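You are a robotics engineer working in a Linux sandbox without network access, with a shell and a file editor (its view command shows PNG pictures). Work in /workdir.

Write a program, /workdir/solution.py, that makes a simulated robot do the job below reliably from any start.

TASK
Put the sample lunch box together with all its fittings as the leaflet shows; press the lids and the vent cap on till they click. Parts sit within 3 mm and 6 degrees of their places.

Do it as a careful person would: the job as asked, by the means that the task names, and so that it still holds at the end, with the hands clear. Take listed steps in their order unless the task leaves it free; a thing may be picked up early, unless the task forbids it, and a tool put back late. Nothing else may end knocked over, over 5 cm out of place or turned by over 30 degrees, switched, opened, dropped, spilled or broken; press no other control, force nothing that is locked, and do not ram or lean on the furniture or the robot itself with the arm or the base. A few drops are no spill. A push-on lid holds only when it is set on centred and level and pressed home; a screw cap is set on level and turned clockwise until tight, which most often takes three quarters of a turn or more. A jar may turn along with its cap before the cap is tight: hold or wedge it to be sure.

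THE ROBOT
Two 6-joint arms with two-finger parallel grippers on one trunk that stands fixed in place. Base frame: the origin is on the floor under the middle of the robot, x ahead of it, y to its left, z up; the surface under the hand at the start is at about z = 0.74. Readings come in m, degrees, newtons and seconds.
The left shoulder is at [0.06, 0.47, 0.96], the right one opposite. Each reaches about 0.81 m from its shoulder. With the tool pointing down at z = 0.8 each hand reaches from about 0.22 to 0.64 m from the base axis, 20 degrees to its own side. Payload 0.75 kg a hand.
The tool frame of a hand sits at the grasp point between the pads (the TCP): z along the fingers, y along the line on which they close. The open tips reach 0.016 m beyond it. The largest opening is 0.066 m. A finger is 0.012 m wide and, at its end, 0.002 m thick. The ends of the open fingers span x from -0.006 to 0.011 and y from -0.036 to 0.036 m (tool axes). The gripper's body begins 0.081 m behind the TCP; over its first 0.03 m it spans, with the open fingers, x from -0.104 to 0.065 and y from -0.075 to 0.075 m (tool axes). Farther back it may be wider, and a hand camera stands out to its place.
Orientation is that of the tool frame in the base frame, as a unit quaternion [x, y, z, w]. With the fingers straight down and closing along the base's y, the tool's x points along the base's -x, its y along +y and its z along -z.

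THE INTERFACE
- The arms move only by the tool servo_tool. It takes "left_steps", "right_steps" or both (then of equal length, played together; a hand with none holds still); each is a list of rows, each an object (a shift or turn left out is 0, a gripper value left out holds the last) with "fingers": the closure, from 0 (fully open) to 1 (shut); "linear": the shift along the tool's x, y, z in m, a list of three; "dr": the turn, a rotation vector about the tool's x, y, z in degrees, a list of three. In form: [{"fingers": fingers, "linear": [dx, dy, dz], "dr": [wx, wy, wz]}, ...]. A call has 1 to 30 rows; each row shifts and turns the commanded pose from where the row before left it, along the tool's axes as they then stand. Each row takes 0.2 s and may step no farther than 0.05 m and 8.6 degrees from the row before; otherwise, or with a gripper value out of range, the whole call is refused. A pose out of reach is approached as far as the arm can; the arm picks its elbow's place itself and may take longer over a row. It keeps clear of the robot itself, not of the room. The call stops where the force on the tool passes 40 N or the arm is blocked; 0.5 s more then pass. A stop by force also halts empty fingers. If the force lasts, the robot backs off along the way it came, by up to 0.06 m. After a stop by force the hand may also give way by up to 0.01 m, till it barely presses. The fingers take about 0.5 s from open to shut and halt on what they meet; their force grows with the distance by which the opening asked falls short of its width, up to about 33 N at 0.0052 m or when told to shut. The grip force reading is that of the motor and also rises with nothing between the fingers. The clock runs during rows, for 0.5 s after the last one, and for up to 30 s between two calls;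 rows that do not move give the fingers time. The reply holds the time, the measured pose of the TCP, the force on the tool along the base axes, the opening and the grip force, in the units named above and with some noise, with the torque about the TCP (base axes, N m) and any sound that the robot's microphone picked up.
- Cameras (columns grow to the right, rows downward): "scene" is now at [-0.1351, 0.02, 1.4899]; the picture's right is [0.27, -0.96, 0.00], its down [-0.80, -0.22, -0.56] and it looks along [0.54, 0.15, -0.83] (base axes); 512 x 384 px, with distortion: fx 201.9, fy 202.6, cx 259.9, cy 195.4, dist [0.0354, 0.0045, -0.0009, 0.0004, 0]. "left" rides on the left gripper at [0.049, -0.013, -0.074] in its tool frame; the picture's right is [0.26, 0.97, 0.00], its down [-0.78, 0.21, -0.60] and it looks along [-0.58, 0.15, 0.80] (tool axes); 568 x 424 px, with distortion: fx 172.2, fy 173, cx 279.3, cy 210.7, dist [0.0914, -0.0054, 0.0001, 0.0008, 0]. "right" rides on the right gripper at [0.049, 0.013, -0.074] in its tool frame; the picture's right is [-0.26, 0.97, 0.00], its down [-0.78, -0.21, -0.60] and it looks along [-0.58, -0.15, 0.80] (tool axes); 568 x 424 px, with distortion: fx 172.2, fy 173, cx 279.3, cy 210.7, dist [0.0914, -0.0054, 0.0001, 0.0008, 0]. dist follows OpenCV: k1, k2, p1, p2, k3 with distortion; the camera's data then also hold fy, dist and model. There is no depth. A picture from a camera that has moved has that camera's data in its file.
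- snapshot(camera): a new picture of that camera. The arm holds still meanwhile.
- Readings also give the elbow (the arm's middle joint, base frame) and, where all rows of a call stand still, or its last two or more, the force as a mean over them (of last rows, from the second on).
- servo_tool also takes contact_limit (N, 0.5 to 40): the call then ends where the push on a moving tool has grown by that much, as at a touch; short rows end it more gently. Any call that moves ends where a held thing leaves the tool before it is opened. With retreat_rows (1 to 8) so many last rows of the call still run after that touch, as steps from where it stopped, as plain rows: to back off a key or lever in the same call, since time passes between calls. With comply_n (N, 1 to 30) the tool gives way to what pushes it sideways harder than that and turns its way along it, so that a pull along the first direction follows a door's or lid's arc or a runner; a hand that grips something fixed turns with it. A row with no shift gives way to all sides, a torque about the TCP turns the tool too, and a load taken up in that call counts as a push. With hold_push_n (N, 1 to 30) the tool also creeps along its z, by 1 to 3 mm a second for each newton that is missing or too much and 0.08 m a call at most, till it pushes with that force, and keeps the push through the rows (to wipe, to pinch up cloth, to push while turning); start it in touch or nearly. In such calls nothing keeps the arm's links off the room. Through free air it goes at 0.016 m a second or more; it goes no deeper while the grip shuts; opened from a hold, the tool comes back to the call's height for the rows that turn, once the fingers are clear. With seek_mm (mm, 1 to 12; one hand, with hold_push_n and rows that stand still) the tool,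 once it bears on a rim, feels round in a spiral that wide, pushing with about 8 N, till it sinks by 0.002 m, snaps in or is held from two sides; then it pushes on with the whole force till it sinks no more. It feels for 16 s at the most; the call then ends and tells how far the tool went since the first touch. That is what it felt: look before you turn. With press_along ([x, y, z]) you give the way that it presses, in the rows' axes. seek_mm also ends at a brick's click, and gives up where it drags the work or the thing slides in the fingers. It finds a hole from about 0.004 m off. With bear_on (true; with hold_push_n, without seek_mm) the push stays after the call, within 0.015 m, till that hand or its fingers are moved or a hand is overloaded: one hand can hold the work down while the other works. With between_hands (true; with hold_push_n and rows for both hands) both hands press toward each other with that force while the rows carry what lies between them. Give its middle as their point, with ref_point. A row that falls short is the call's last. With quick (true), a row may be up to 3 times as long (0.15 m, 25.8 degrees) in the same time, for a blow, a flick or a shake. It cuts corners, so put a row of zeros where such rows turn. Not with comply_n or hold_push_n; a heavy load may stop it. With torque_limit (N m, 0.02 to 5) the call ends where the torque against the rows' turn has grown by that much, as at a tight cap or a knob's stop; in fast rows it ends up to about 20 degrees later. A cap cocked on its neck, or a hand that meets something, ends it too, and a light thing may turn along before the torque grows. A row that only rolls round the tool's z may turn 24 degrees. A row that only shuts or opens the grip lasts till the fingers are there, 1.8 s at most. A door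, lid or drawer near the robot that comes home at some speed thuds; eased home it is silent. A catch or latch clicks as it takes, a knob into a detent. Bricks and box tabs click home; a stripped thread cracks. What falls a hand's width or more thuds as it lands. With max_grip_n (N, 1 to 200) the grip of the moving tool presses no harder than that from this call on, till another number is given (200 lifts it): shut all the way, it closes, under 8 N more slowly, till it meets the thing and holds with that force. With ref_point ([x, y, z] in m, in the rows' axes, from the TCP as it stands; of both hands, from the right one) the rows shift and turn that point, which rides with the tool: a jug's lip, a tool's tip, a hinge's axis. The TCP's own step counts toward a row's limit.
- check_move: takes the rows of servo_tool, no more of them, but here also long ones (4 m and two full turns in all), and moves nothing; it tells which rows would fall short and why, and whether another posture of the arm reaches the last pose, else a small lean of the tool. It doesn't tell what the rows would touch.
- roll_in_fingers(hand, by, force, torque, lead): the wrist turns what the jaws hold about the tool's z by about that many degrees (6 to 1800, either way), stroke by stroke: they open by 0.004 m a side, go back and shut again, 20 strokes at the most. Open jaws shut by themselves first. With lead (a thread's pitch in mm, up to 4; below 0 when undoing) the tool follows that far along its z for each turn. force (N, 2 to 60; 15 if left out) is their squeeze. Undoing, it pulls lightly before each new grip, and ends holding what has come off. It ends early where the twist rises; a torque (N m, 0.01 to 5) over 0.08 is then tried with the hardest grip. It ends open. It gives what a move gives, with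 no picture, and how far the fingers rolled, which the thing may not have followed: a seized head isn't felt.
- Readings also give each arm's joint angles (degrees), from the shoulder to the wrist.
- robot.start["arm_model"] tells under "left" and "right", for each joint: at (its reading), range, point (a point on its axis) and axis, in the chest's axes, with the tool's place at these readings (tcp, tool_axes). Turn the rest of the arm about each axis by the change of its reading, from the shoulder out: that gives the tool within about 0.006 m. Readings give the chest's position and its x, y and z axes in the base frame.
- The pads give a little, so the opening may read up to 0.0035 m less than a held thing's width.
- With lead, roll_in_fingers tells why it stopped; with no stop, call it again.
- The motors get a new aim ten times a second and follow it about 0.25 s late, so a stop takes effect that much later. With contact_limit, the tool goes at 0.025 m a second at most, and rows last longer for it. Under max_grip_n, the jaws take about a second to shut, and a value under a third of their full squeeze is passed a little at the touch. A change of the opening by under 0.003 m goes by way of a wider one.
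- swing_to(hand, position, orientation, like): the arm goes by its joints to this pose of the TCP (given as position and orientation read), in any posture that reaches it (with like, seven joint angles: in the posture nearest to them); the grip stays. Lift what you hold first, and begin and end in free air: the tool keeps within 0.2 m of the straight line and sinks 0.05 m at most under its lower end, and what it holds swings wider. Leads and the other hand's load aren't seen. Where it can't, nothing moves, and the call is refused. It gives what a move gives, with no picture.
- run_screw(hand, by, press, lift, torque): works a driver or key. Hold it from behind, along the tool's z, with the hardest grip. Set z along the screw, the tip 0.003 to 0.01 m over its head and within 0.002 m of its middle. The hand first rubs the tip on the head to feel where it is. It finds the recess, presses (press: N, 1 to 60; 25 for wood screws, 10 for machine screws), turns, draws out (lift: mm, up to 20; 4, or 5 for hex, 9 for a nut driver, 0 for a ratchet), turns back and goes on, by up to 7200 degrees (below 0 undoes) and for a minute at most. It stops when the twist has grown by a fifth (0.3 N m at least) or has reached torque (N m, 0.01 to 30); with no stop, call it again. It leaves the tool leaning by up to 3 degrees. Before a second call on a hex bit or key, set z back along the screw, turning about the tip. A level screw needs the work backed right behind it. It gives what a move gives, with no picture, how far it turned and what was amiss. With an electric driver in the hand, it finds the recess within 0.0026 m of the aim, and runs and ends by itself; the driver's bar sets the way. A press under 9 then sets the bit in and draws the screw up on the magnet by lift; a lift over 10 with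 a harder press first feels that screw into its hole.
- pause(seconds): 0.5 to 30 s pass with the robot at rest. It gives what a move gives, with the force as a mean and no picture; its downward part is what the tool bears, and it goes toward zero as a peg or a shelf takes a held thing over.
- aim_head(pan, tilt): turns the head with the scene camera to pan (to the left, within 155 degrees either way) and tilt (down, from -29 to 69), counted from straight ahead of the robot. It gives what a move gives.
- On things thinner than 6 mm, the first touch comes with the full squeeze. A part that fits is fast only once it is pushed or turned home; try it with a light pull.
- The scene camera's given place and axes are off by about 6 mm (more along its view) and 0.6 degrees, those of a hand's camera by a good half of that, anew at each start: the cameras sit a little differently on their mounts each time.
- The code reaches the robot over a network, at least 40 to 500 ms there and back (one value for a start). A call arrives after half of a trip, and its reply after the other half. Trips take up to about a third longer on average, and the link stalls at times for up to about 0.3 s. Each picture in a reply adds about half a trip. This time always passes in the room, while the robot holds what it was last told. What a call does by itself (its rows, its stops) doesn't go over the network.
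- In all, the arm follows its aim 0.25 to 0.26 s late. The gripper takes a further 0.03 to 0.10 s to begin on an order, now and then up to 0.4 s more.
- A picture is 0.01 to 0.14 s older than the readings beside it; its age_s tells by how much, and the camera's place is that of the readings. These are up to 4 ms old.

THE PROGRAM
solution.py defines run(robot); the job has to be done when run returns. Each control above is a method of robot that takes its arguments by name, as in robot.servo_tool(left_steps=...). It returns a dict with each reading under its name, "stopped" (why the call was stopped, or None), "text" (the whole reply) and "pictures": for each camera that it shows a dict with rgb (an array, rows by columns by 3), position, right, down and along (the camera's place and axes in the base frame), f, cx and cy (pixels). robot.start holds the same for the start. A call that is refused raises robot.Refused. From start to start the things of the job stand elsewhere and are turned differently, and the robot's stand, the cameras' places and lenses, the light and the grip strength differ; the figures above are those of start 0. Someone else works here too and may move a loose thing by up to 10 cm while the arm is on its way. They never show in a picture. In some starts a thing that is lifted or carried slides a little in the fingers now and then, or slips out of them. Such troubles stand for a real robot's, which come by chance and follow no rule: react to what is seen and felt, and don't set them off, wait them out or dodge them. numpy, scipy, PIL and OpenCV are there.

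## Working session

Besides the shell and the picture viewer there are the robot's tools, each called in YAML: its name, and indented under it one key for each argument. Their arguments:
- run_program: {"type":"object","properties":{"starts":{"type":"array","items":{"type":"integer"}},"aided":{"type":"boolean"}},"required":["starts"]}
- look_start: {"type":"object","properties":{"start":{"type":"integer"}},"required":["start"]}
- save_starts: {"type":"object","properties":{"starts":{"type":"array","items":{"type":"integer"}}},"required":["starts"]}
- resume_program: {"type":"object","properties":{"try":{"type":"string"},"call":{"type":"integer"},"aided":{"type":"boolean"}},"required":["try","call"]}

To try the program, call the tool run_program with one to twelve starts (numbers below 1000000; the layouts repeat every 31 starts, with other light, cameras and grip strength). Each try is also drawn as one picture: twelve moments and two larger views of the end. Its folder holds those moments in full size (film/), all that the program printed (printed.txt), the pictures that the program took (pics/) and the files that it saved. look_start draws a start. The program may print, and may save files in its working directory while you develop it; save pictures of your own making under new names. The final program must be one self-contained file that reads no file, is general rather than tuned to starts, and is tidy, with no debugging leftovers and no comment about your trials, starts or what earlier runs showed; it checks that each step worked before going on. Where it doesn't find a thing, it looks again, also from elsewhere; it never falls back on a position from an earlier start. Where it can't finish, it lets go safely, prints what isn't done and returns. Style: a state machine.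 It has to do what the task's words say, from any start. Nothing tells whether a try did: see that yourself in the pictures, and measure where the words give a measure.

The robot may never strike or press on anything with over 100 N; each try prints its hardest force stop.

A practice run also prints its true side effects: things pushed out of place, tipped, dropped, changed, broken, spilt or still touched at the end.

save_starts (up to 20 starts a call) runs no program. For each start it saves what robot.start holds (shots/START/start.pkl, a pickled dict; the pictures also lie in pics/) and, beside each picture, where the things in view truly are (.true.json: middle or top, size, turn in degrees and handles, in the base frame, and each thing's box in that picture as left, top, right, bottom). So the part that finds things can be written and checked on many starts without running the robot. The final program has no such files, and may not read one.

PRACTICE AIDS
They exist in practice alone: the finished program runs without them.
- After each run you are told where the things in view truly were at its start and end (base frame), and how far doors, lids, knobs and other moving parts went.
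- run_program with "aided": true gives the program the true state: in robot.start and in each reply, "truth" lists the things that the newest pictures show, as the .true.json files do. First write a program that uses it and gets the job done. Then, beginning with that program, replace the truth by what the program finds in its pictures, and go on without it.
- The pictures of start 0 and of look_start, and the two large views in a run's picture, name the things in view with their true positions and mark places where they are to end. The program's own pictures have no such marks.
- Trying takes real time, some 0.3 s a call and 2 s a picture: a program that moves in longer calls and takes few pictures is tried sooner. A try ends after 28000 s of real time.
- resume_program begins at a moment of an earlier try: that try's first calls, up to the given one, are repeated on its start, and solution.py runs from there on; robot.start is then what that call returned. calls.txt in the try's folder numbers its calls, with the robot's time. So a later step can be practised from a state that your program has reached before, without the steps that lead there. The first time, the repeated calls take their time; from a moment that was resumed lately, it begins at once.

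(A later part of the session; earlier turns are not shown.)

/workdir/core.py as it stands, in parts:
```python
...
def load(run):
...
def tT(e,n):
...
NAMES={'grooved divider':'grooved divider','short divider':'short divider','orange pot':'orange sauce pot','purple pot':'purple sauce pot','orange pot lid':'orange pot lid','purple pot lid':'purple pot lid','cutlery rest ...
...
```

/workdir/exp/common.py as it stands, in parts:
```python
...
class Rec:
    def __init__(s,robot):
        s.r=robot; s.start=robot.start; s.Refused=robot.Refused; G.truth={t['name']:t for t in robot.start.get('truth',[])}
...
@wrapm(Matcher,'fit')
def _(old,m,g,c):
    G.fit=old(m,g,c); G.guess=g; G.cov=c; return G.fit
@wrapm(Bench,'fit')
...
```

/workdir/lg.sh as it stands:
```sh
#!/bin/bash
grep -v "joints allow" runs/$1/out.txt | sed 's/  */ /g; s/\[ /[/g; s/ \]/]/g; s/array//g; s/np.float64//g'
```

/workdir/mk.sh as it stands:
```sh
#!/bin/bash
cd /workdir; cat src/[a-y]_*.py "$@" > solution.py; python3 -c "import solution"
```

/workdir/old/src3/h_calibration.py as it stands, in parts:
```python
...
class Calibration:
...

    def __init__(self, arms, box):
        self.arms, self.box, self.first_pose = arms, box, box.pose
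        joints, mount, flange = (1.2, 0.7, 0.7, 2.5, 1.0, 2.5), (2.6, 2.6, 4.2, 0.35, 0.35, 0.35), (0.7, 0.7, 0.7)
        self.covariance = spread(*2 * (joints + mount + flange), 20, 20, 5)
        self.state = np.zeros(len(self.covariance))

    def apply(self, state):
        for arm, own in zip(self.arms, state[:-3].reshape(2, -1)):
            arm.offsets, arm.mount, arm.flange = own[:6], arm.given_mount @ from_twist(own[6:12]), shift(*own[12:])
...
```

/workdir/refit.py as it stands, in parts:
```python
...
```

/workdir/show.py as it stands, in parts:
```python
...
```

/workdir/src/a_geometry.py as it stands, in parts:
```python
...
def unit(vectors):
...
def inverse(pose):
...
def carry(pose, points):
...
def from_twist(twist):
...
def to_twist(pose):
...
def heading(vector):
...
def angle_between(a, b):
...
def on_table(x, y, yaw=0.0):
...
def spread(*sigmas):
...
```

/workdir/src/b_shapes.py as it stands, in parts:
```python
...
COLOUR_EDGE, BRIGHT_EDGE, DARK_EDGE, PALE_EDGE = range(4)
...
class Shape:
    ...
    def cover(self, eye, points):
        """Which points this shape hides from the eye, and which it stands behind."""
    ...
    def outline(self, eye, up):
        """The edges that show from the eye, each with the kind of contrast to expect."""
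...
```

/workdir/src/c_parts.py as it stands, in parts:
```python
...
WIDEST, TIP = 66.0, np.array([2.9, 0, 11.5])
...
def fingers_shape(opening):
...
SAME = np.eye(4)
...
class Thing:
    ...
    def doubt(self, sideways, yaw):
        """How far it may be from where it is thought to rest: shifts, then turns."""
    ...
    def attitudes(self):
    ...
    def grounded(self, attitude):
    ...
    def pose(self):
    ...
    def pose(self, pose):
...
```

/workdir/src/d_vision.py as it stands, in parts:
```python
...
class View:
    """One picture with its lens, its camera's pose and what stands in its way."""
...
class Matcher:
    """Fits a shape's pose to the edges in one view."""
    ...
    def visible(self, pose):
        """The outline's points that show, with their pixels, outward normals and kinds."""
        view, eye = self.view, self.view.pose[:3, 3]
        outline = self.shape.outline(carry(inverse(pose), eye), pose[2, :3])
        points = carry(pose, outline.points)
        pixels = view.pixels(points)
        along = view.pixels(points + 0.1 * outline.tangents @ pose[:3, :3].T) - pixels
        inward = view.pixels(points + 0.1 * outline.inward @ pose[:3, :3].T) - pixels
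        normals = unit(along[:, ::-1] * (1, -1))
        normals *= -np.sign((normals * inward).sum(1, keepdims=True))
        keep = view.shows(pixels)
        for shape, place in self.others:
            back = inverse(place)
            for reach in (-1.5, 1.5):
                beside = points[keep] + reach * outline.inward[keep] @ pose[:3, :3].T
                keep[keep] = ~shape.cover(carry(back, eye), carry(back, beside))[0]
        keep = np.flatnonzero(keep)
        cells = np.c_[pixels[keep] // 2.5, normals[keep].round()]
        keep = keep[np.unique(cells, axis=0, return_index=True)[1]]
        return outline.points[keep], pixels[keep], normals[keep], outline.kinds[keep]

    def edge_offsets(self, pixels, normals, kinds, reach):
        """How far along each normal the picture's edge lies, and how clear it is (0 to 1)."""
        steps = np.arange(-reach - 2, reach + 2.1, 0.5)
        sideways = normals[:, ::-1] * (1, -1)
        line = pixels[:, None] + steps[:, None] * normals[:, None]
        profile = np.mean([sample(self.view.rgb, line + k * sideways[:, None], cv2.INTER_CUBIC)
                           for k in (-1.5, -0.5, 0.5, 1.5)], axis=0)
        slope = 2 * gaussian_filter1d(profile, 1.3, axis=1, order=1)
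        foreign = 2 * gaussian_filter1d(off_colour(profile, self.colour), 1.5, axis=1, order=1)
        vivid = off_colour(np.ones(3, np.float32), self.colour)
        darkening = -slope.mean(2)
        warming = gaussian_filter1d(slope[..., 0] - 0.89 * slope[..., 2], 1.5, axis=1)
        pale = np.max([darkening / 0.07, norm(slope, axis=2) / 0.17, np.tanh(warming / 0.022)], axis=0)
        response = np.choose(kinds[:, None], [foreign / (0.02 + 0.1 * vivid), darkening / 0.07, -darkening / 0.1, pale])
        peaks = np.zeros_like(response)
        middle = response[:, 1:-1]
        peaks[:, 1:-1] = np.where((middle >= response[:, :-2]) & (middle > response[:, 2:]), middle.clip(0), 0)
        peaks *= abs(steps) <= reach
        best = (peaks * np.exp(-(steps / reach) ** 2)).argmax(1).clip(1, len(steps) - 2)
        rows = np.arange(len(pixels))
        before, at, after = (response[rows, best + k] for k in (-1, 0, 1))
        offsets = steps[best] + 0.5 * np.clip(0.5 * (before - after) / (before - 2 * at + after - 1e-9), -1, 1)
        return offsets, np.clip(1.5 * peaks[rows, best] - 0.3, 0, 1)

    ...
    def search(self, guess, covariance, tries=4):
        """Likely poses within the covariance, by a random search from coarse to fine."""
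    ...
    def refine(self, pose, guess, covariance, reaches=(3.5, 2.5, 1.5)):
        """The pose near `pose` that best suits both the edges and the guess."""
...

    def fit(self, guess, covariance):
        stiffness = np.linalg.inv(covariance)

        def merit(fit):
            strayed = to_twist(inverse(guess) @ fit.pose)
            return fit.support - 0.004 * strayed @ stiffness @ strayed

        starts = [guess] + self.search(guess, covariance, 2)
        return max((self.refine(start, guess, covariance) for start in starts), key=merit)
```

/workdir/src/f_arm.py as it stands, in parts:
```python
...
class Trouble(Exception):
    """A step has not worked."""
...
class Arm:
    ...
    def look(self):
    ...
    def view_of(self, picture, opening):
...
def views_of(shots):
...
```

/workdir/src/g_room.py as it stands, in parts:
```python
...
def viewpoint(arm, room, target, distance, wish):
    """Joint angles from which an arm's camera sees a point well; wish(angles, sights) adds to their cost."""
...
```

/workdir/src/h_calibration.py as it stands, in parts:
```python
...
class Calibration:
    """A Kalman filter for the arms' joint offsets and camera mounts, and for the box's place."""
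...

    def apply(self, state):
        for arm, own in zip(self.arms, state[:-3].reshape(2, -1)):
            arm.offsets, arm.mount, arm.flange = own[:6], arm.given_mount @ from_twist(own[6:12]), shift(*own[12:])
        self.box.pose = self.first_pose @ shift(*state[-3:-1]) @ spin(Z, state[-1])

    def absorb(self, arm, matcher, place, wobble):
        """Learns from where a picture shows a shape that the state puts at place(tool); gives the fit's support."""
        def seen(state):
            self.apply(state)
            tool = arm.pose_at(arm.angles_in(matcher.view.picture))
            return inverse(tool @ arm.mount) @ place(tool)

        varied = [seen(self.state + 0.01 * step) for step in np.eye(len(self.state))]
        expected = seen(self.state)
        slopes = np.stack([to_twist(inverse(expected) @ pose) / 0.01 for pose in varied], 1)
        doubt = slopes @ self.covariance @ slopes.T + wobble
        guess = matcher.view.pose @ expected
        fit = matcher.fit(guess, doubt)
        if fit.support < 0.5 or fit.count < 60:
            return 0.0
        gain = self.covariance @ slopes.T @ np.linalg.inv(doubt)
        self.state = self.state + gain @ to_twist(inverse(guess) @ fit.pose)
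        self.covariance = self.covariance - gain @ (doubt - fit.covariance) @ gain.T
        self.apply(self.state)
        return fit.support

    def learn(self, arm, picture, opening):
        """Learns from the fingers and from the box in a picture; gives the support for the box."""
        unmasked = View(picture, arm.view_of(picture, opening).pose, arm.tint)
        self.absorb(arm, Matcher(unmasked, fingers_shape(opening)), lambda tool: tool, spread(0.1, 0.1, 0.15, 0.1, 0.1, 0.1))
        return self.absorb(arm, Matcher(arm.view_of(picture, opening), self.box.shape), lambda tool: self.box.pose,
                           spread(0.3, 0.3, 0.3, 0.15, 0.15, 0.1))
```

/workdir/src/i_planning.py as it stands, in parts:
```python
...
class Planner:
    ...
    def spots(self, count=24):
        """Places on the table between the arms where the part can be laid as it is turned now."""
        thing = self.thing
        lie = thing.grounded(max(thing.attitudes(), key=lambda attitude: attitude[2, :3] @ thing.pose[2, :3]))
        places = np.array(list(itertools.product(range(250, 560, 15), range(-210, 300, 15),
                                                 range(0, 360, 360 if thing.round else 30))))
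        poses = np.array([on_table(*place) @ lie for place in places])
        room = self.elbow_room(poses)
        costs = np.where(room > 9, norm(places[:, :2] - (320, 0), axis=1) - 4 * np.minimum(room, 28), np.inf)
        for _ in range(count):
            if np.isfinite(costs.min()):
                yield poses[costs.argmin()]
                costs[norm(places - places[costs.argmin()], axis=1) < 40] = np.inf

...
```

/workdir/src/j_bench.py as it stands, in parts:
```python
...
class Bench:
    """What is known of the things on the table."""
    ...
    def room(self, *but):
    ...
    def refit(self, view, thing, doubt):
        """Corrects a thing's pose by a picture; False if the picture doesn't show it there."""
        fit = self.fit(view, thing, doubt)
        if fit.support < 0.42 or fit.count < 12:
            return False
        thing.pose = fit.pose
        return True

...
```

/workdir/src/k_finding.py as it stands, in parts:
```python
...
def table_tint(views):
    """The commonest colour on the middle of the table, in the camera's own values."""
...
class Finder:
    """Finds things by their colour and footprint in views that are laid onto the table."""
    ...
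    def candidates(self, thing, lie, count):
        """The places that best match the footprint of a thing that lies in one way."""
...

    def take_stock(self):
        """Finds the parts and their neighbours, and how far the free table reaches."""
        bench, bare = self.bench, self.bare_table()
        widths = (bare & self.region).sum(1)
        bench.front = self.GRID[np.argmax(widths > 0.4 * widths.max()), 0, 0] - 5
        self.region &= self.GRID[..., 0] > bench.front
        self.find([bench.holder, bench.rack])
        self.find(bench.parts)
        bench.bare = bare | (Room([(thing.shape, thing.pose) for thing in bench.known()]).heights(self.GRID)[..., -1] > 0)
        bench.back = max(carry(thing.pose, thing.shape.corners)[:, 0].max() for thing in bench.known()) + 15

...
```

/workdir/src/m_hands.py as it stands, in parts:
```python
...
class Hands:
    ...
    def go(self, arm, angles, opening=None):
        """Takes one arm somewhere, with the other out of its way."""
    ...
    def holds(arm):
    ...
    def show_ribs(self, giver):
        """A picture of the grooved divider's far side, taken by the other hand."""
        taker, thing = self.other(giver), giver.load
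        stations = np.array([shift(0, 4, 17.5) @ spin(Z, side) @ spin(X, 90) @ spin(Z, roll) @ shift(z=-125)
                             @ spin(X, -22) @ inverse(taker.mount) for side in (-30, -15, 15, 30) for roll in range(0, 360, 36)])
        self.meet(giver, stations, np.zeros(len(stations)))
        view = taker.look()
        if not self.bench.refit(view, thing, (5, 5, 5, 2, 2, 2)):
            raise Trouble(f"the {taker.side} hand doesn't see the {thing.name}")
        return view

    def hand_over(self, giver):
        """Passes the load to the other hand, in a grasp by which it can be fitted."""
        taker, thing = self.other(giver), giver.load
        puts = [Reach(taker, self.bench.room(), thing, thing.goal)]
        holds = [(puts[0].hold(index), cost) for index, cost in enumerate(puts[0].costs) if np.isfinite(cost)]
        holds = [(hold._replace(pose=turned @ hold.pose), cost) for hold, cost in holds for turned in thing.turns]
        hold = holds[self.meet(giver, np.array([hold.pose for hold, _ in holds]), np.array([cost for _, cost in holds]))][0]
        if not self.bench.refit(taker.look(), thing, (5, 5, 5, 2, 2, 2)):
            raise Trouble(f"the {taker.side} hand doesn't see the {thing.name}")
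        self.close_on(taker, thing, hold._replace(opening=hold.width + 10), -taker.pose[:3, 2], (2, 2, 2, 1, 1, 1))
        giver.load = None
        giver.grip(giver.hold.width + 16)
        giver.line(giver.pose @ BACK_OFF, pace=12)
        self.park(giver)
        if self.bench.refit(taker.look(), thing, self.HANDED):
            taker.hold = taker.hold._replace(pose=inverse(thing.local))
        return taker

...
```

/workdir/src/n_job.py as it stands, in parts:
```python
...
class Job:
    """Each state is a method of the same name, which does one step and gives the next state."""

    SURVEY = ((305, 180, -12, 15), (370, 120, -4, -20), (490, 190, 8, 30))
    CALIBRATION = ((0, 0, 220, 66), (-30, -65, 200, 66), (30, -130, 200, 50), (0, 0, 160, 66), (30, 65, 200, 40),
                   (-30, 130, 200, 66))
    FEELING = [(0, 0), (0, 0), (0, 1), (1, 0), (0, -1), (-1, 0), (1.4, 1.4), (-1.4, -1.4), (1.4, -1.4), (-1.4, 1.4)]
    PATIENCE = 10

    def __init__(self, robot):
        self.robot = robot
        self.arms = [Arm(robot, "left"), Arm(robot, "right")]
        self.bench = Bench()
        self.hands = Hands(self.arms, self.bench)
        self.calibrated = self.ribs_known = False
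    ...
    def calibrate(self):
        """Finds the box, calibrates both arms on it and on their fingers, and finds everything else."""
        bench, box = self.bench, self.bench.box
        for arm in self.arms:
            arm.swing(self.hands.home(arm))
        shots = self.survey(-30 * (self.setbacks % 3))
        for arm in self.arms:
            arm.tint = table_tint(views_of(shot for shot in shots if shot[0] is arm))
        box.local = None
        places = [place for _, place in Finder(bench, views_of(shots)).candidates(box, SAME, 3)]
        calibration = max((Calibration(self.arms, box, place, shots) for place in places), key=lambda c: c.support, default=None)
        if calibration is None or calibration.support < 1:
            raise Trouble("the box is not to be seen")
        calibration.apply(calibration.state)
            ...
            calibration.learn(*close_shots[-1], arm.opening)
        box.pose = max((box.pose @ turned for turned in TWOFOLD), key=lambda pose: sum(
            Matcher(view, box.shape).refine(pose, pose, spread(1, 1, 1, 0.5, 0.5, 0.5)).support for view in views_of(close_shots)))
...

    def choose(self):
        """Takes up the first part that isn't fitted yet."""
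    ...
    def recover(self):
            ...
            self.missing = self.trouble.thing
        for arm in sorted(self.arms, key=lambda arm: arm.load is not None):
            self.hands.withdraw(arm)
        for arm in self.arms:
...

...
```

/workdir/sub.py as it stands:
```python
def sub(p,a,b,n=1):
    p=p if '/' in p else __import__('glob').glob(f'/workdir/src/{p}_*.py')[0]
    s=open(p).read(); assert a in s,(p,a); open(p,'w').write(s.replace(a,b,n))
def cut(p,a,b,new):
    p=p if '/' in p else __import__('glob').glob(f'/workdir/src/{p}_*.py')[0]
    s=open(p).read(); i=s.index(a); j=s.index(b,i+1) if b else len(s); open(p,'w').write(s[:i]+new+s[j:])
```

View /workdir/v/a.png

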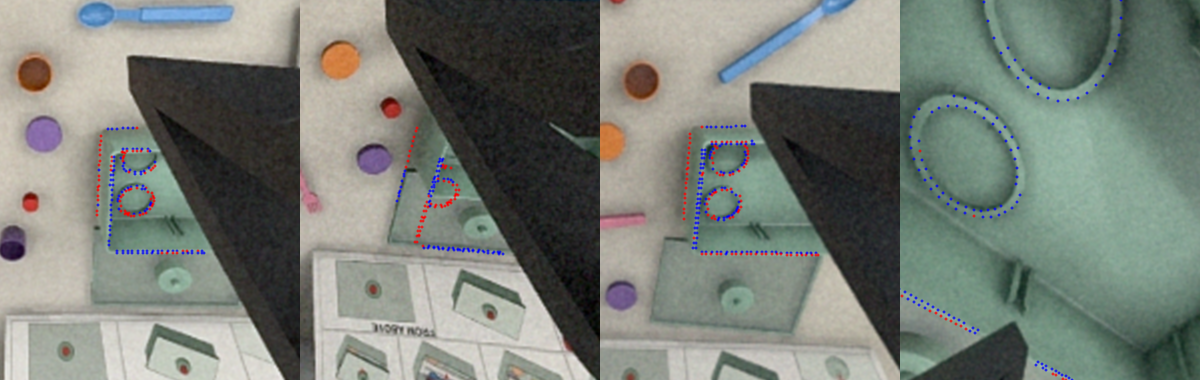

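```bash
cd /workdir && python3 - <<'E'
from sub import *
cut('d','    def fit(self, guess, covariance):',None,'''    def fit(self, guess, covariance, tries=1, enough=0.62):
        """The best fit within the covariance; further tries begin elsewhere in it, till the support is enough."""
        stiffness, fits = np.linalg.inv(covariance), []

        def merit(fit):
            strayed = to_twist(inverse(guess) @ fit.pose)
            return fit.support * min(2 * fit.count / (fits[0].count + 1), 1) - 0.004 * strayed @ stiffness @ strayed

        twists = np.random.default_rng(0).multivariate_normal(np.zeros(6), 1.5 * covariance, tries)
        for index, twist in enumerate(twists):
            start, width = (guess @ from_twist(twist), 0.4) if index else (guess, 1)
            fits += [self.refine(pose, guess, covariance) for pose in [start] + self.search(start, width * covariance, 2)]
            if max(map(merit, fits)) > enough:
                break
        return max(fits, key=merit)
''')
cut('h','    def __init__','    def apply','''    def __init__(self, arms, box):
        self.arms, self.box, self.first_pose = arms, box, box.pose
        joints, mount, flange = (1.2, 0.7, 0.7, 3.0, 1.0, 2.8), (2.6, 2.6, 4.2, 0.35, 0.35, 0.35), (0.7, 0.7, 0.7)
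        self.covariance = spread(*2 * (joints + mount + flange), 20, 20, 5)
        self.state = np.zeros(len(self.covariance))
        self.apply(self.state)

''')
sub('h','def absorb(self, arm, matcher, place, wobble):','def absorb(self, arm, matcher, place, wobble, least):')
sub('h','''; gives the fit's support."""''','''."""''')
sub('h','''matcher.fit(guess, doubt)
        if fit.support < 0.5 or fit.count < 60:
            return 0.0''','''matcher.fit(guess, doubt, 16)
        if fit.support < 0.52 or fit.count < least:
            return False''')
sub('h','return fit.support','return True')
cut('h','    def learn',None,'''    def learn_fingers(self, arm, picture, opening):
        matcher = Matcher(View(picture, arm.view_of(picture, opening).pose, arm.tint), fingers_shape(opening))
        return self.absorb(arm, matcher, lambda tool: tool, spread(0.1, 0.1, 0.15, 0.1, 0.1, 0.1), 60)

    def learn_box(self, arm, picture, opening):
        matcher = Matcher(arm.view_of(picture, opening), self.box.shape)
        return self.absorb(arm, matcher, lambda tool: self.box.pose, spread(0.3, 0.3, 0.3, 0.15, 0.15, 0.1), 220)
''')
sub('k','''    def take_stock(''','''    def roughly(self, thing):
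        """About where a large thing stands, from views whose cameras' poses are still in doubt."""
        fits = [Matcher(view, thing.shape).fit(place, spread(14, 14, 5, 2.5, 2.5, 4), 3, 0.55)
                for _, place in self.candidates(thing, SAME, 3) for view in self.views]
        best = max(fits, key=lambda fit: (fit.support - 0.35) * fit.count, default=None)
        if best is None:
            raise Trouble(f"the {thing.name} is not to be seen")
        return on_table(*best.pose[:2, 3], heading(best.pose[:3, 0]) % 180 - 180)

    def take_stock(''')
cut('n','        places = [place for','        box.pose = max(','''        box.pose = Finder(bench, views_of(shots)).roughly(box)
        calibration, close_shots, seen = Calibration(self.arms, box), [], []
        for arm, picture in shots:
            calibration.learn_fingers(arm, picture, WIDEST)
        for arm, (forearm, roll, distance, opening) in itertools.product(self.arms, self.CALIBRATION):
            angles, _ = viewpoint(arm, bench.room(), box.middle, distance, lambda angles, sights: (
                abs(angles[:, [3, 5]] - (forearm, roll)).sum(1) / 2 + 0.7 * angle_between(sights, -Z)
                + np.maximum(50 - angles[:, 2], 0)))
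            self.hands.go(arm, angles, opening)
            close_shots.append((arm, arm.look().picture))
            calibration.learn_fingers(*close_shots[-1], arm.opening)
            seen.append(calibration.learn_box(*close_shots[-1], arm.opening))
            if seen[-3:].count(False) == 3 or seen[-6:].count(False) > 3:
                raise Trouble("the box is not where it was")
''')
E
cat > cal.py <<'E'
from core import *
import multiprocessing as mp
def one(f):
    r=f.split('/')[1]; L=load(r)[:18]; shots=[(e['arm'],e['pic']) for e in L if e['tag']!='box'][:6]; arms=[shots[3][0],shots[0][0]]; B=Bench(); box=B.box; T=tT(L[-1],NAMES['box']); t0=time.time()
    for a in arms: a.offsets=np.zeros(6); a.mount=a.given_mount; a.flange=SAME; a.tint=table_tint(views_of(s for s in shots if s[0] is a))
    box.pose=p=Finder(B,views_of(shots)).roughly(box); c=Calibration(arms,box); o=''
    old=Matcher.fit; last=[]
    def fit(*a): last.append(old(*a)); return last[-1]
    Matcher.fit=fit
    for s in shots: c.learn_fingers(*s,66)
    for e in [e for e in L if e['tag']=='box'] or L[6:]:
        f=c.learn_fingers(e['arm'],e['pic'],e['opening']); k=c.learn_box(e['arm'],e['pic'],e['opening']); o+='%s%d%s '%('' if f else 'F',100*last[-1].support,'' if k else '!%d'%last[-1].count)
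    Matcher.fit=old
    return f'{r} {(p-T)[:2,3]} {o}{(box.pose-T)[:2,3]} {arms[0].offsets[[0,3]]} {arms[1].offsets[[0,3]]} {time.time()-t0:.0f}s'
cv2.setNumThreads(1)
with mp.Pool(2) as p:
    for o in p.imap(one,sorted(sum((glob.glob(f'runs/{a}*/log.pkl') for a in sys.argv[1:]),[]))): print(o)
E
OMP_NUM_THREADS=1 python3 cal.py 018 019 013
```

```text
013_start23 [14.5  4.8] 79 78 71 77 71 82 81 87 80 79 77 82 [-2.2 -1.3] [-1.1  2. ] [-0.6  1.6] 14s
013_start26 [-5.   7.2] 78 82 75 86 84 86 82 76 69 78 72 86 [-0.8 -2.3] [-0.6  1. ] [ 0.8 -2.6] 14s
013_start3 [2.8 5.8] 67 81 65 85 75 69 87 87 82 89 87 87 [0.8 1.3] [ 0.7 -1.6] [-0.6  2. ] 13s
013_start6 [-6.5  6.7] 75 73 78 82 81 86 83 84 79 81 81 81 [-0.5 -6.9] [-1.4  0.8] [-0.4 -1.3] 12s
018_start15 [6.8 3.4] 76 94 89 88 80 86 86 81 87 80 93 96 [-0.9 -0.9] [-1.7  3.5] [-0.1 -0.1] 11s
018_start26 [-4.8  7.3] 70 78 70 80 71 83 81 84 80 86 87 85 [-1.1 -2.2] [-0.6  0.9] [ 0.9 -2.6] 12s
018_start8 [ 1.1 28.3] 91 87 81 88 76 86 67 71 72 80 80 87 [-1.3 -4.2] [ 1.8 -5.6] [ 0.9 -3.2] 15s
019_start0 [-13.8   9.4] 87 86 82 84 86 86 87 82 65 78 79 82 [-0.3 -1.2] [ 1.2 -3.3] [ 0.4 -1.4] 13s
019_start1 [-21.6   3.7] 89 88 88 87 91 86 65 77 68 75 73 64 [0.3 0.7] [-0.1  0.3] [ 2.2 -5. ] 15s
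019_start10 [ 17.5 -38. ] 85 86 78 1!429 3!376 10!465 39!446 36!380 60 33!408 55 35!376 [ 34.5 -33.6] [ 3.9 -3.2] [-4.  -1.1] 36s
019_start23 [-8.7 -6.6] 81 86 81 83 76 82 71 75 77 72 71 81 [1.8 1.5] [-0.6  2. ] [-0.6  1.2] 12s
```

```bash
cd /workdir && python3 - <<'E'
from sub import *
sub('h','fit.support < 0.52','fit.support < 0.57'); sub('d','enough=0.62','enough=0.66')
sub('m','(5, 5, 5, 2, 2, 2)','(3, 3, 3, 1, 1, 1)',2); sub('m','(2, 2, 2, 1, 1, 1))','(1.5, 1.5, 1.5, 0.5, 0.5, 0.5))')
E
./lg.sh 019_start23 | sed -n '/PLAN purple pot$/,/RESULT purple pot lid/p' | grep -v "loose\|grip\|CHOOSE\|APPR\|BRING\|CHECK" | sed 's/ d \[.*\] err/ err/; s/ w .*//; s/purple/p/; s/orange/o/' | cut -c1-90 | awk '/LOWER/{p=1} /RELEASE|RECOVER/{p=0; print} p||/route|tight/' | head -60; python3 show.py 019_start23 50,51,52 90
```

```text
376 route DIRECT right 2.19 open 46 at [0. 0. 23.6] tilt 14.98
397 fit#44 p pot tight 0.83 67 err [-0.3 -0.9 1.] tilt 0
402 fit#45 p pot tight 0.58 69 err [-0.2 0. 0.3] tilt 0
406 LOWER
408 line dz 2 miss [-0. 0.4 -0.9]
408 fit#46 p pot tight 0.50 61 err [-0. 0.8 -0.2] tilt 5
408 fit#46 box 0.68 263 err [1.4 -0.2 0.7] tilt 0
411 line dz -7 miss [0.3 -0.2 -0.7]
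413 line dz -8 miss [1.2 0.8 5.]
413 LOWER
414 line dz 12 miss [0.8 0.9 1.5]
414 fit#47 p pot tight 0.52 60 err [0. 0.1 -0.7] tilt 5
414 fit#47 box 0.66 268 err [1.3 0.3 0.6] tilt 0
417 line dz -10 miss [-1.6 -0.5 -1.3]
419 line dz -7 miss [2.7 1.1 4.4]
419 RELEASE
425 route DIRECT right 14.02 open 51 at [0. 0. 7.5] tilt 0.01
448 fit#51 o pot lid tight 0.76 66 err [0.5 1.1 -0.1] tilt 0
459 fit#52 o pot lid tight 0.35 66 err [1.1 0.9 0.2] tilt 1
466 RECOVER !! the right arm was halted
480 fit#53 o pot lid tight 0.45 66 err [1.8 1. -0.5] tilt 5
489 route DIRECT right 14.02 open 51 at [0. 0. 7.5] tilt 0.00
513 fit#56 o pot lid tight 0.75 62 err [0.6 0.7 0.1] tilt 0
517 fit#57 o pot lid tight 0.53 61 err [-1.1 0.7 -1.] tilt 1
521 LOWER
523 line dz 1 miss [-0. 0.6 -1.5]
523 fit#58 o pot lid tight 0.27 62 err [0.2 0.8 -1.3] tilt 0
523 fit#58 box 0.56 159 err [0.5 1. 0.5] tilt 0
526 line dz -7 miss [0.6 0.2 0.3]
528 line dz -12 miss [1.7 1.6 7.8]
528 LOWER
529 line dz 12 miss [0.2 0. -0.1]
529 fit#59 o pot lid tight 0.25 61 err [0.3 0.4 -1.4] tilt 0
529 fit#59 box 0.55 164 err [-0.1 0.5 0.5] tilt 0
532 line dz -8 miss [-0. -0.9 -0.5]
534 line dz -11 miss [0.6 -0.4 1.7]
534 PRESS
536 TEXT heard: snap
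537 push 15 [-0.3 -0.1 -1.1] 1
537 RELEASE
544 route DIRECT right 16.51 open 51 at [0. 0. 8.8] tilt 19.98
568 fit#63 p pot lid tight 0.73 68 err [0.9 -0.7 0.6] tilt 0
573 fit#64 p pot lid tight 0.83 69 err [0.5 -0.4 0.2] tilt 1
577 LOWER
578 line dz -2 miss [-0.5 2. 0.9]
578 fit#65 p pot lid tight 0.45 69 err [1.1 -0.7 0.2] tilt 0
578 fit#65 box 0.69 148 err [0.8 -0. 0.4] tilt 0
581 line dz -8 miss [-1. 1. -0.4]
583 line dz -11 miss [0.8 0.2 8.4]
583 LOWER
585 line dz 11 miss [2.4 -0.7 -0.4]
585 fit#66 p pot lid tight 0.39 70 err [0.5 -0. 0.3] tilt 0
585 fit#66 box 0.71 145 err [0.8 0. 0.5] tilt 0
588 line dz -7 miss [-0.9 -1.2 -2.4]
590 line dz -9 miss [1.8 1.2 2.3]
590 PRESS
592 TEXT heard: snap
593 push 15 [-0.6 -0.7 -1.5] 1
593 RELEASE
```

View /workdir/v/a.png

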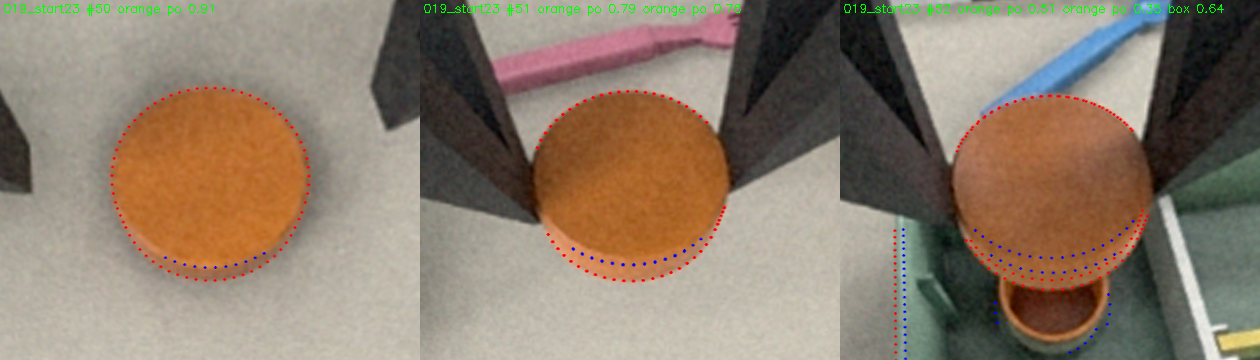

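```bash
cd /workdir && python3 - <<'E'
from sub import *
sub('d','''                keep[keep] = ~shape.cover(carry(back, eye), carry(back, beside))[0]''','''                hidden, backed = shape.cover(carry(back, eye), carry(back, beside))
                alike = shape.colour == self.shape.colour and outline.kinds[keep] != BRIGHT_EDGE
                keep[keep] = ~(hidden | backed & alike)''')
sub('d','''        response = np.choose(kinds[:, None], [foreign / (0.02 + 0.1 * vivid), darkening''','''        fading = -slope @ unit(self.colour - self.colour.mean())
        coloured = np.maximum(foreign / (0.02 + 0.1 * vivid), 0.6 * np.tanh(fading / (0.02 + 0.1 * vivid)))
        response = np.choose(kinds[:, None], [coloured, darkening''')
sub('i','''        lie = thing.grounded(max(thing.attitudes(), key=lambda attitude: attitude[2, :3] @ thing.pose[2, :3]))''','''        up = -thing.local[2, :3] if isinstance(thing.carrier, Arm) else thing.pose[2, :3]
        lie = thing.grounded(max(thing.attitudes(), key=lambda attitude: attitude[2, :3] @ up))''')
sub('n','''        for arm in sorted(self.arms, key=lambda arm: arm.load is not None):
''','''        for arm in sorted(self.arms, key=self.hands.holds):
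            if arm.load is not None and not self.hands.holds(arm):
                self.missing = arm.load
''')
sub('n','''FEELING = [(0, 0), (0, 0), (0, 1), (1, 0), (0, -1), (-1, 0), (1.4, 1.4), (-1.4, -1.4), (1.4, -1.4), (-1.4, 1.4)]''','''FEELING = [(0, 0)] * 3 + [(0, 0.9), (0.9, 0), (0, -0.9), (-0.9, 0), (1.2, 1.2), (-1.2, -1.2), (1.2, -1.2), (-1.2, 1.2)]''')
E
python3 refit.py 019_start23 pot short cap 'box lid' | grep "pick\|lower\|check"; ./lg.sh 019_start23 | awk '$1>=741 && $1<=870' | grep "route\|grip\|TEXT\|line\|find" | cut -c1-100 | head -24; ./mk.sh exp/common.py exp/log.py
```

```text
('short divider', 'pick') 3 old 0.40 min 0.33 new 0.59 min 0.45 moved 1.8
('short divider', 'lower') 2 old 0.44 min 0.44 new 0.51 min 0.50 moved 0.3
('short divider', 'check') 1 old 0.55 min 0.55 new 0.71 min 0.71 moved 2.5
('orange pot', 'pick') 3 old 0.78 min 0.76 new 0.86 min 0.82 moved 0.0
('orange pot', 'lower') 2 old 0.55 min 0.44 new 0.67 min 0.58 moved 1.0
('orange pot', 'check') 1 old 0.68 min 0.68 new 0.72 min 0.72 moved 0.1
('purple pot', 'pick') 3 old 0.87 min 0.83 new 0.87 min 0.83 moved 0.0
('purple pot', 'lower') 4 old 0.51 min 0.50 new 0.68 min 0.65 moved 0.6
('purple pot', 'check') 1 old 0.76 min 0.76 new 0.80 min 0.80 moved 0.2
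('orange pot lid', 'pick') 6 old 0.76 min 0.60 new 0.76 min 0.60 moved 0.0
('orange pot lid', 'lower') 4 old 0.31 min 0.25 new 0.70 min 0.64 moved 5.0
('orange pot lid', 'check') 1 old 0.38 min 0.38 new 0.83 min 0.83 moved 1.6
('purple pot lid', 'pick') 3 old 0.78 min 0.73 new 0.78 min 0.73 moved 0.0
('purple pot lid', 'lower') 4 old 0.43 min 0.39 new 0.66 min 0.62 moved 4.8
('purple pot lid', 'check') 1 old 0.60 min 0.60 new 0.76 min 0.76 moved 0.3
('box lid', 'pick') 5 old 0.68 min 0.62 new 0.69 min 0.64 moved 0.2
('box lid', 'lower') 3 old 0.77 min 0.68 new 0.78 min 0.68 moved 0.0
('box lid', 'check') 2 old 0.86 min 0.85 new 0.87 min 0.85 moved 0.0
('vent cap', 'pick') 3 old 1.00 min 0.99 new 1.00 min 0.99 moved 0.0
('vent cap', 'lower') 2 old 0.94 min 0.89 new 0.94 min 0.89 moved 0.0
('vent cap', 'check') 1 old 0.99 min 0.99 new 0.99 min 0.99 moved 0.0
741 grip 66.00 -> 65.70 0.00
741 route DIRECT right 13.71 open 51 at [0. 0. 19.5] tilt 40.04
761 line dz -38 miss [0.8 -1.2 0.9] w 65.7
763 grip 51.00 -> 50.70 0.00
766 line dz -34 miss [0.1 -0. 0.6] w 50.7
769 grip 0.00 -> 40.50 32.10
772 TEXT stopped in row 8 (right hand): the held thing left the tool; the commanded pose is now the 
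775 grip 51.00 -> 50.80 0.00
775 route DIRECT right 8.62 open 51 at [0. 0. 19.4] tilt 35.57
831 find#92 box lid [115.] err [0.1 -0.4 1.] up [-0. -0. 1.] tilt 0
831 route DIRECT right 11.05 open 51 at [0. 0. 19.4] tilt 34.91
854 line dz -41 miss [-0. 0. 1.5] w 65.8
856 grip 51.00 -> 50.80 0.00
859 line dz -31 miss [1.2 -0.9 1.9] w 50.8
860 line dz -2 miss [-0.2 0. -0.5] w 50.8
864 grip 0.00 -> 40.60 32.90
867 TEXT stopped in row 7 (right hand): the held thing left the tool; the commanded pose is now the 
870 grip 51.00 -> 51.10 0.10
870 route DIRECT left 7.82 open 51 at [0. 0. 19.5] tilt 40.21
```

run_program:
  starts: [0,1,10,6]
  aided: true

```text
start 0: the program ran to its end; ended at 30 s after 22 calls; force stops 0; side effects: none; picture: runs/020_start0/film.png
truly, at the start (base frame, m): sample lunch box middle [0.48, 0.01, 0.771], turned -90.0 degrees; grooved divider middle [0.363, 0.112, 0.745], turned -169.0 degrees; short divider middle [0.37, 0.205, 0.762], turned -72.0 degrees; orange sauce pot middle [0.347, -0.156, 0.754], turned 173.0 degrees; purple sauce pot middle [0.566, -0.194, 0.754], turned 156.0 degrees; cutlery rest middle [0.593, 0.224, 0.744], turned 9.0 degrees; thick spoon middle [0.303, -0.044, 0.746], turned -94.0 degrees; thick fork middle [0.366, 0.025, 0.746], turned -93.0 degrees; orange pot lid middle [0.411, -0.24, 0.746], turned 75.0 degrees; purple pot lid middle [0.42, -0.149, 0.746], turned 71.0 degrees; lunch box lid middle [0.62, 0.01, 0.757], turned -90.0 degrees; vent cap middle [0.509, -0.168, 0.748], turned -142.0 degrees; divider holder middle [0.391, 0.212, 0.748], turned -72.0 degrees; two numeral middle [0.385, -0.317, 0.78], turned -90.0 degrees; seven numeral middle [0.385, -0.373, 0.78],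 turned -90.0 degrees; yuan sign middle [0.465, -0.317, 0.78], turned -90.0 degrees
truly, at the end (base frame, m): sample lunch box middle [0.48, 0.01, 0.771], turned -90.0 degrees; grooved divider middle [0.363, 0.112, 0.745], turned -169.0 degrees; short divider middle [0.37, 0.205, 0.762], turned -72.0 degrees; orange sauce pot middle [0.347, -0.156, 0.754], turned 173.0 degrees; purple sauce pot middle [0.566, -0.194, 0.754], turned 156.0 degrees; cutlery rest middle [0.593, 0.224, 0.744], turned 9.0 degrees; thick spoon middle [0.303, -0.044, 0.746], turned -94.0 degrees; thick fork middle [0.366, 0.025, 0.746], turned -93.0 degrees; orange pot lid middle [0.411, -0.24, 0.746], turned 75.0 degrees; purple pot lid middle [0.42, -0.149, 0.746], turned 71.0 degrees; lunch box lid middle [0.62, 0.01, 0.757], turned -90.0 degrees; vent cap middle [0.509, -0.168, 0.748], turned -142.0 degrees; seven numeral middle [0.385, -0.373, 0.78], turned -90.0 degrees; divider holder middle [0.391, 0.212, 0.748], turned -72.0 degrees; numeral rail middle [0.35, -0.56, 0.758], turned -90.0 degrees; nine numeral middle [0.465, -0.373, 0.78], turned -90.0 degrees
CRASH

start 1: the program ran to its end; ended at 32 s after 22 calls; force stops 0; side effects: none; picture: runs/020_start1/film.png
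truly, at the start (base frame, m): sample lunch box middle [0.48, 0.11, 0.771], turned -90.0 degrees; grooved divider middle [0.444, 0.304, 0.744], turned 44.0 degrees; short divider middle [0.308, 0.286, 0.762], turned -90.0 degrees; orange sauce pot middle [0.371, -0.021, 0.754], turned 108.0 degrees; purple sauce pot middle [0.319, -0.165, 0.754], turned 63.0 degrees; cutlery rest middle [0.612, 0.315, 0.744], turned 127.0 degrees; thick spoon middle [0.335, 0.124, 0.746], turned 90.0 degrees; thick fork middle [0.572, -0.125, 0.746], turned 25.0 degrees; orange pot lid middle [0.407, -0.09, 0.746], turned -29.0 degrees; purple pot lid middle [0.538, -0.032, 0.746], turned 105.0 degrees; lunch box lid middle [0.62, 0.11, 0.757], turned -90.0 degrees; vent cap middle [0.462, -0.026, 0.748], turned -77.0 degrees; two numeral middle [0.385, -0.217, 0.78], turned -90.0 degrees; yuan sign middle [0.465, -0.217, 0.78], turned -90.0 degrees; seven numeral middle [0.385, -0.273, 0.78], turned -90.0 degrees; nine numeral middle [0.465, -0.273, 0.78], turned -90.0 degrees
truly, at the end (base frame, m): sample lunch box middle [0.48, 0.11, 0.771], turned -90.0 degrees; grooved divider middle [0.444, 0.304, 0.744], turned 44.0 degrees; short divider middle [0.308, 0.286, 0.762], turned -90.0 degrees; orange sauce pot middle [0.371, -0.021, 0.754], turned 108.0 degrees; purple sauce pot middle [0.319, -0.165, 0.754], turned 63.0 degrees; cutlery rest middle [0.612, 0.315, 0.744], turned 127.0 degrees; thick spoon middle [0.335, 0.124, 0.746], turned 90.0 degrees; thick fork middle [0.572, -0.125, 0.746], turned 25.0 degrees; orange pot lid middle [0.407, -0.09, 0.746], turned -29.0 degrees; purple pot lid middle [0.538, -0.032, 0.746], turned 105.0 degrees; lunch box lid middle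 [0.62, 0.11, 0.757], turned -90.0 degrees; vent cap middle [0.462, -0.026, 0.748], turned -77.0 degrees; numeral rail middle [0.35, -0.46, 0.758], turned -90.0 degrees; price stand base middle [0.475, -0.46, 0.751], turned -90.0 degrees; divider holder middle [0.33, 0.286, 0.748], turned -90.0 degrees; seven numeral middle [0.385, -0.273, 0.78], turned -90.0 degrees
CRASH

start 10: the program ran to its end; ended at 31 s after 22 calls; force stops 0; side effects: none; picture: runs/020_start10/film.png
truly, at the start (base frame, m): sample lunch box middle [0.43, 0.01, 0.771], turned -90.0 degrees; grooved divider middle [0.36, 0.273, 0.744], turned 147.0 degrees; short divider middle [0.265, 0.202, 0.762], turned -90.0 degrees; orange sauce pot middle [0.327, -0.227, 0.754], turned 76.0 degrees; purple sauce pot middle [0.567, -0.146, 0.754], turned 19.0 degrees; cutlery rest middle [0.539, 0.248, 0.744], turned -78.0 degrees; thick spoon middle [0.249, -0.016, 0.746], turned -89.0 degrees; thick fork middle [0.315, -0.006, 0.746], turned -88.0 degrees; orange pot lid middle [0.32, -0.149, 0.746], turned 73.0 degrees; purple pot lid middle [0.574, -0.258, 0.746], turned -53.0 degrees; lunch box lid middle [0.57, 0.01, 0.757], turned -90.0 degrees; vent cap middle [0.437, -0.146, 0.748], turned -14.0 degrees; nine numeral middle [0.415, -0.373, 0.78], turned -90.0 degrees; yuan sign middle [0.415, -0.317, 0.78], turned -90.0 degrees; seven numeral middle [0.335, -0.373, 0.78], turned -90.0 degrees; two numeral middle [0.335, -0.317, 0.78], turned -90.0 degrees
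truly, at the end (base frame, m): sample lunch box middle [0.43, 0.01, 0.771], turned -90.0 degrees; grooved divider middle [0.36, 0.273, 0.744], turned 147.0 degrees; short divider middle [0.265, 0.202, 0.762], turned -90.0 degrees; orange sauce pot middle [0.327, -0.227, 0.754], turned 76.0 degrees; purple sauce pot middle [0.567, -0.146, 0.754], turned 19.0 degrees; cutlery rest middle [0.539, 0.248, 0.744], turned -78.0 degrees; thick spoon middle [0.249, -0.016, 0.746], turned -89.0 degrees; thick fork middle [0.315, -0.006, 0.746], turned -88.0 degrees; orange pot lid middle [0.32, -0.149, 0.746], turned 73.0 degrees; purple pot lid middle [0.574, -0.258, 0.746], turned -53.0 degrees; lunch box lid middle [0.57, 0.01, 0.757], turned -90.0 degrees; vent cap middle [0.437, -0.146, 0.748], turned -14.0 degrees; seven numeral middle [0.335, -0.373, 0.78], turned -90.0 degrees; nine numeral middle [0.415, -0.373, 0.78], turned -90.0 degrees; numeral rail middle [0.3, -0.56, 0.758], turned -90.0 degrees; two numeral middle [0.335, -0.317, 0.78], turned -90.0 degrees
CRASH

start 6: the program ran to its end; ended at 33 s after 22 calls; force stops 0; side effects: none; picture: runs/020_start6/film.png
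truly, at the start (base frame, m): sample lunch box middle [0.418, 0.033, 0.771], turned -88.0 degrees; grooved divider middle [0.222, 0.18, 0.744], turned -83.0 degrees; short divider middle [0.288, 0.25, 0.762], turned -90.0 degrees; orange sauce pot middle [0.336, -0.143, 0.754], turned -75.0 degrees; purple sauce pot middle [0.501, -0.17, 0.754], turned 141.0 degrees; cutlery rest middle [0.526, 0.29, 0.744], turned 122.0 degrees; thick spoon middle [0.273, 0.06, 0.746], turned -90.0 degrees; thick fork middle [0.315, -0.03, 0.746], turned -86.0 degrees; orange pot lid middle [0.536, -0.072, 0.746], turned 2.0 degrees; purple pot lid middle [0.249, -0.062, 0.746], turned 6.0 degrees; lunch box lid middle [0.567, 0.083, 0.757], turned -90.0 degrees; vent cap middle [0.277, -0.144, 0.748], turned 74.0 degrees; two numeral middle [0.335, -0.267, 0.78], turned -90.0 degrees; yuan sign middle [0.415, -0.267, 0.78], turned -90.0 degrees; seven numeral middle [0.335, -0.323, 0.78], turned -90.0 degrees; nine numeral middle [0.415, -0.323, 0.78], turned -90.0 degrees
truly, at the end (base frame, m): sample lunch box middle [0.418, 0.033, 0.771], turned -88.0 degrees; grooved divider middle [0.222, 0.18, 0.744], turned -83.0 degrees; short divider middle [0.288, 0.25, 0.762], turned -90.0 degrees; orange sauce pot middle [0.336, -0.143, 0.754], turned -75.0 degrees; purple sauce pot middle [0.501, -0.17, 0.754], turned 141.0 degrees; cutlery rest middle [0.526, 0.29, 0.744], turned 122.0 degrees; thick spoon middle [0.273, 0.06, 0.746], turned -90.0 degrees; thick fork middle [0.315, -0.03, 0.746], turned -86.0 degrees; orange pot lid middle [0.536, -0.072, 0.746], turned 2.0 degrees; purple pot lid middle [0.249, -0.062, 0.746], turned 6.0 degrees; lunch box lid middle [0.567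, 0.083, 0.757], turned -90.0 degrees; vent cap middle [0.277, -0.144, 0.748], turned 74.0 degrees; numeral rail middle [0.3, -0.51, 0.758], turned -90.0 degrees; seven numeral middle [0.335, -0.323, 0.78], turned -90.0 degrees; price stand base middle [0.425, -0.51, 0.751], turned -90.0 degrees; nine numeral middle [0.415, -0.323, 0.78], turned -90.0 degrees
CRASH
```

```bash
cd /workdir && ./sm.sh 020 12
```

```text
== 020_start0
 File "solution.py", line 1972, in run
 File "solution.py", line 1681, in run
 File "solution.py", line 1910, in <lambda>
 File "solution.py", line 1944, in _
 File "solution.py", line 1704, in calibrate
 File "solution.py", line 1355, in roughly
 File "solution.py", line 1910, in <lambda>
TypeError: _() takes 4 positional arguments but 6 were given
30 cpu 1.50
   
== 020_start1
 File "solution.py", line 1972, in run
 File "solution.py", line 1681, in run
 File "solution.py", line 1910, in <lambda>
 File "solution.py", line 1944, in _
 File "solution.py", line 1704, in calibrate
 File "solution.py", line 1355, in roughly
 File "solution.py", line 1910, in <lambda>
TypeError: _() takes 4 positional arguments but 6 were given
32 cpu 1.70
   
== 020_start10
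 File "solution.py", line 1972, in run
 File "solution.py", line 1681, in run
 File "solution.py", line 1910, in <lambda>
 File "solution.py", line 1944, in _
 File "solution.py", line 1704, in calibrate
 File "solution.py", line 1355, in roughly
 File "solution.py", line 1910, in <lambda>
TypeError: _() takes 4 positional arguments but 6 were given
31 cpu 1.54
   
== 020_start6
 File "solution.py", line 1972, in run
 File "solution.py", line 1681, in run
 File "solution.py", line 1910, in <lambda>
 File "solution.py", line 1944, in _
 File "solution.py", line 1704, in calibrate
 File "solution.py", line 1355, in roughly
 File "solution.py", line 1910, in <lambda>
TypeError: _() takes 4 positional arguments but 6 were given
33 cpu 1.64
   
```

```bash
cd /workdir && python3 - <<'E'
from sub import *
sub('exp/common.py',"def _(old,m,g,c):\n    G.fit=old(m,g,c)","def _(old,m,g,c,*r):\n    G.fit=old(m,g,c,*r)")
E
./mk.sh exp/common.py exp/log.py; wc -l src/*.py | tr '\n' ' '; python3 -m pyflakes solution.py 2>&1 | grep -v redefinition | head
```

```text
  107 src/a_geometry.py   118 src/b_shapes.py   223 src/c_parts.py   234 src/d_vision.py    69 src/e_kinematics.py   151 src/f_arm.py    54 src/g_room.py    47 src/h_calibration.py   182 src/i_planning.py    50 src/j_bench.py   167 src/k_finding.py   248 src/m_hands.py   235 src/n_job.py  1885 total 
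python3.13: No module named pyflakes
```

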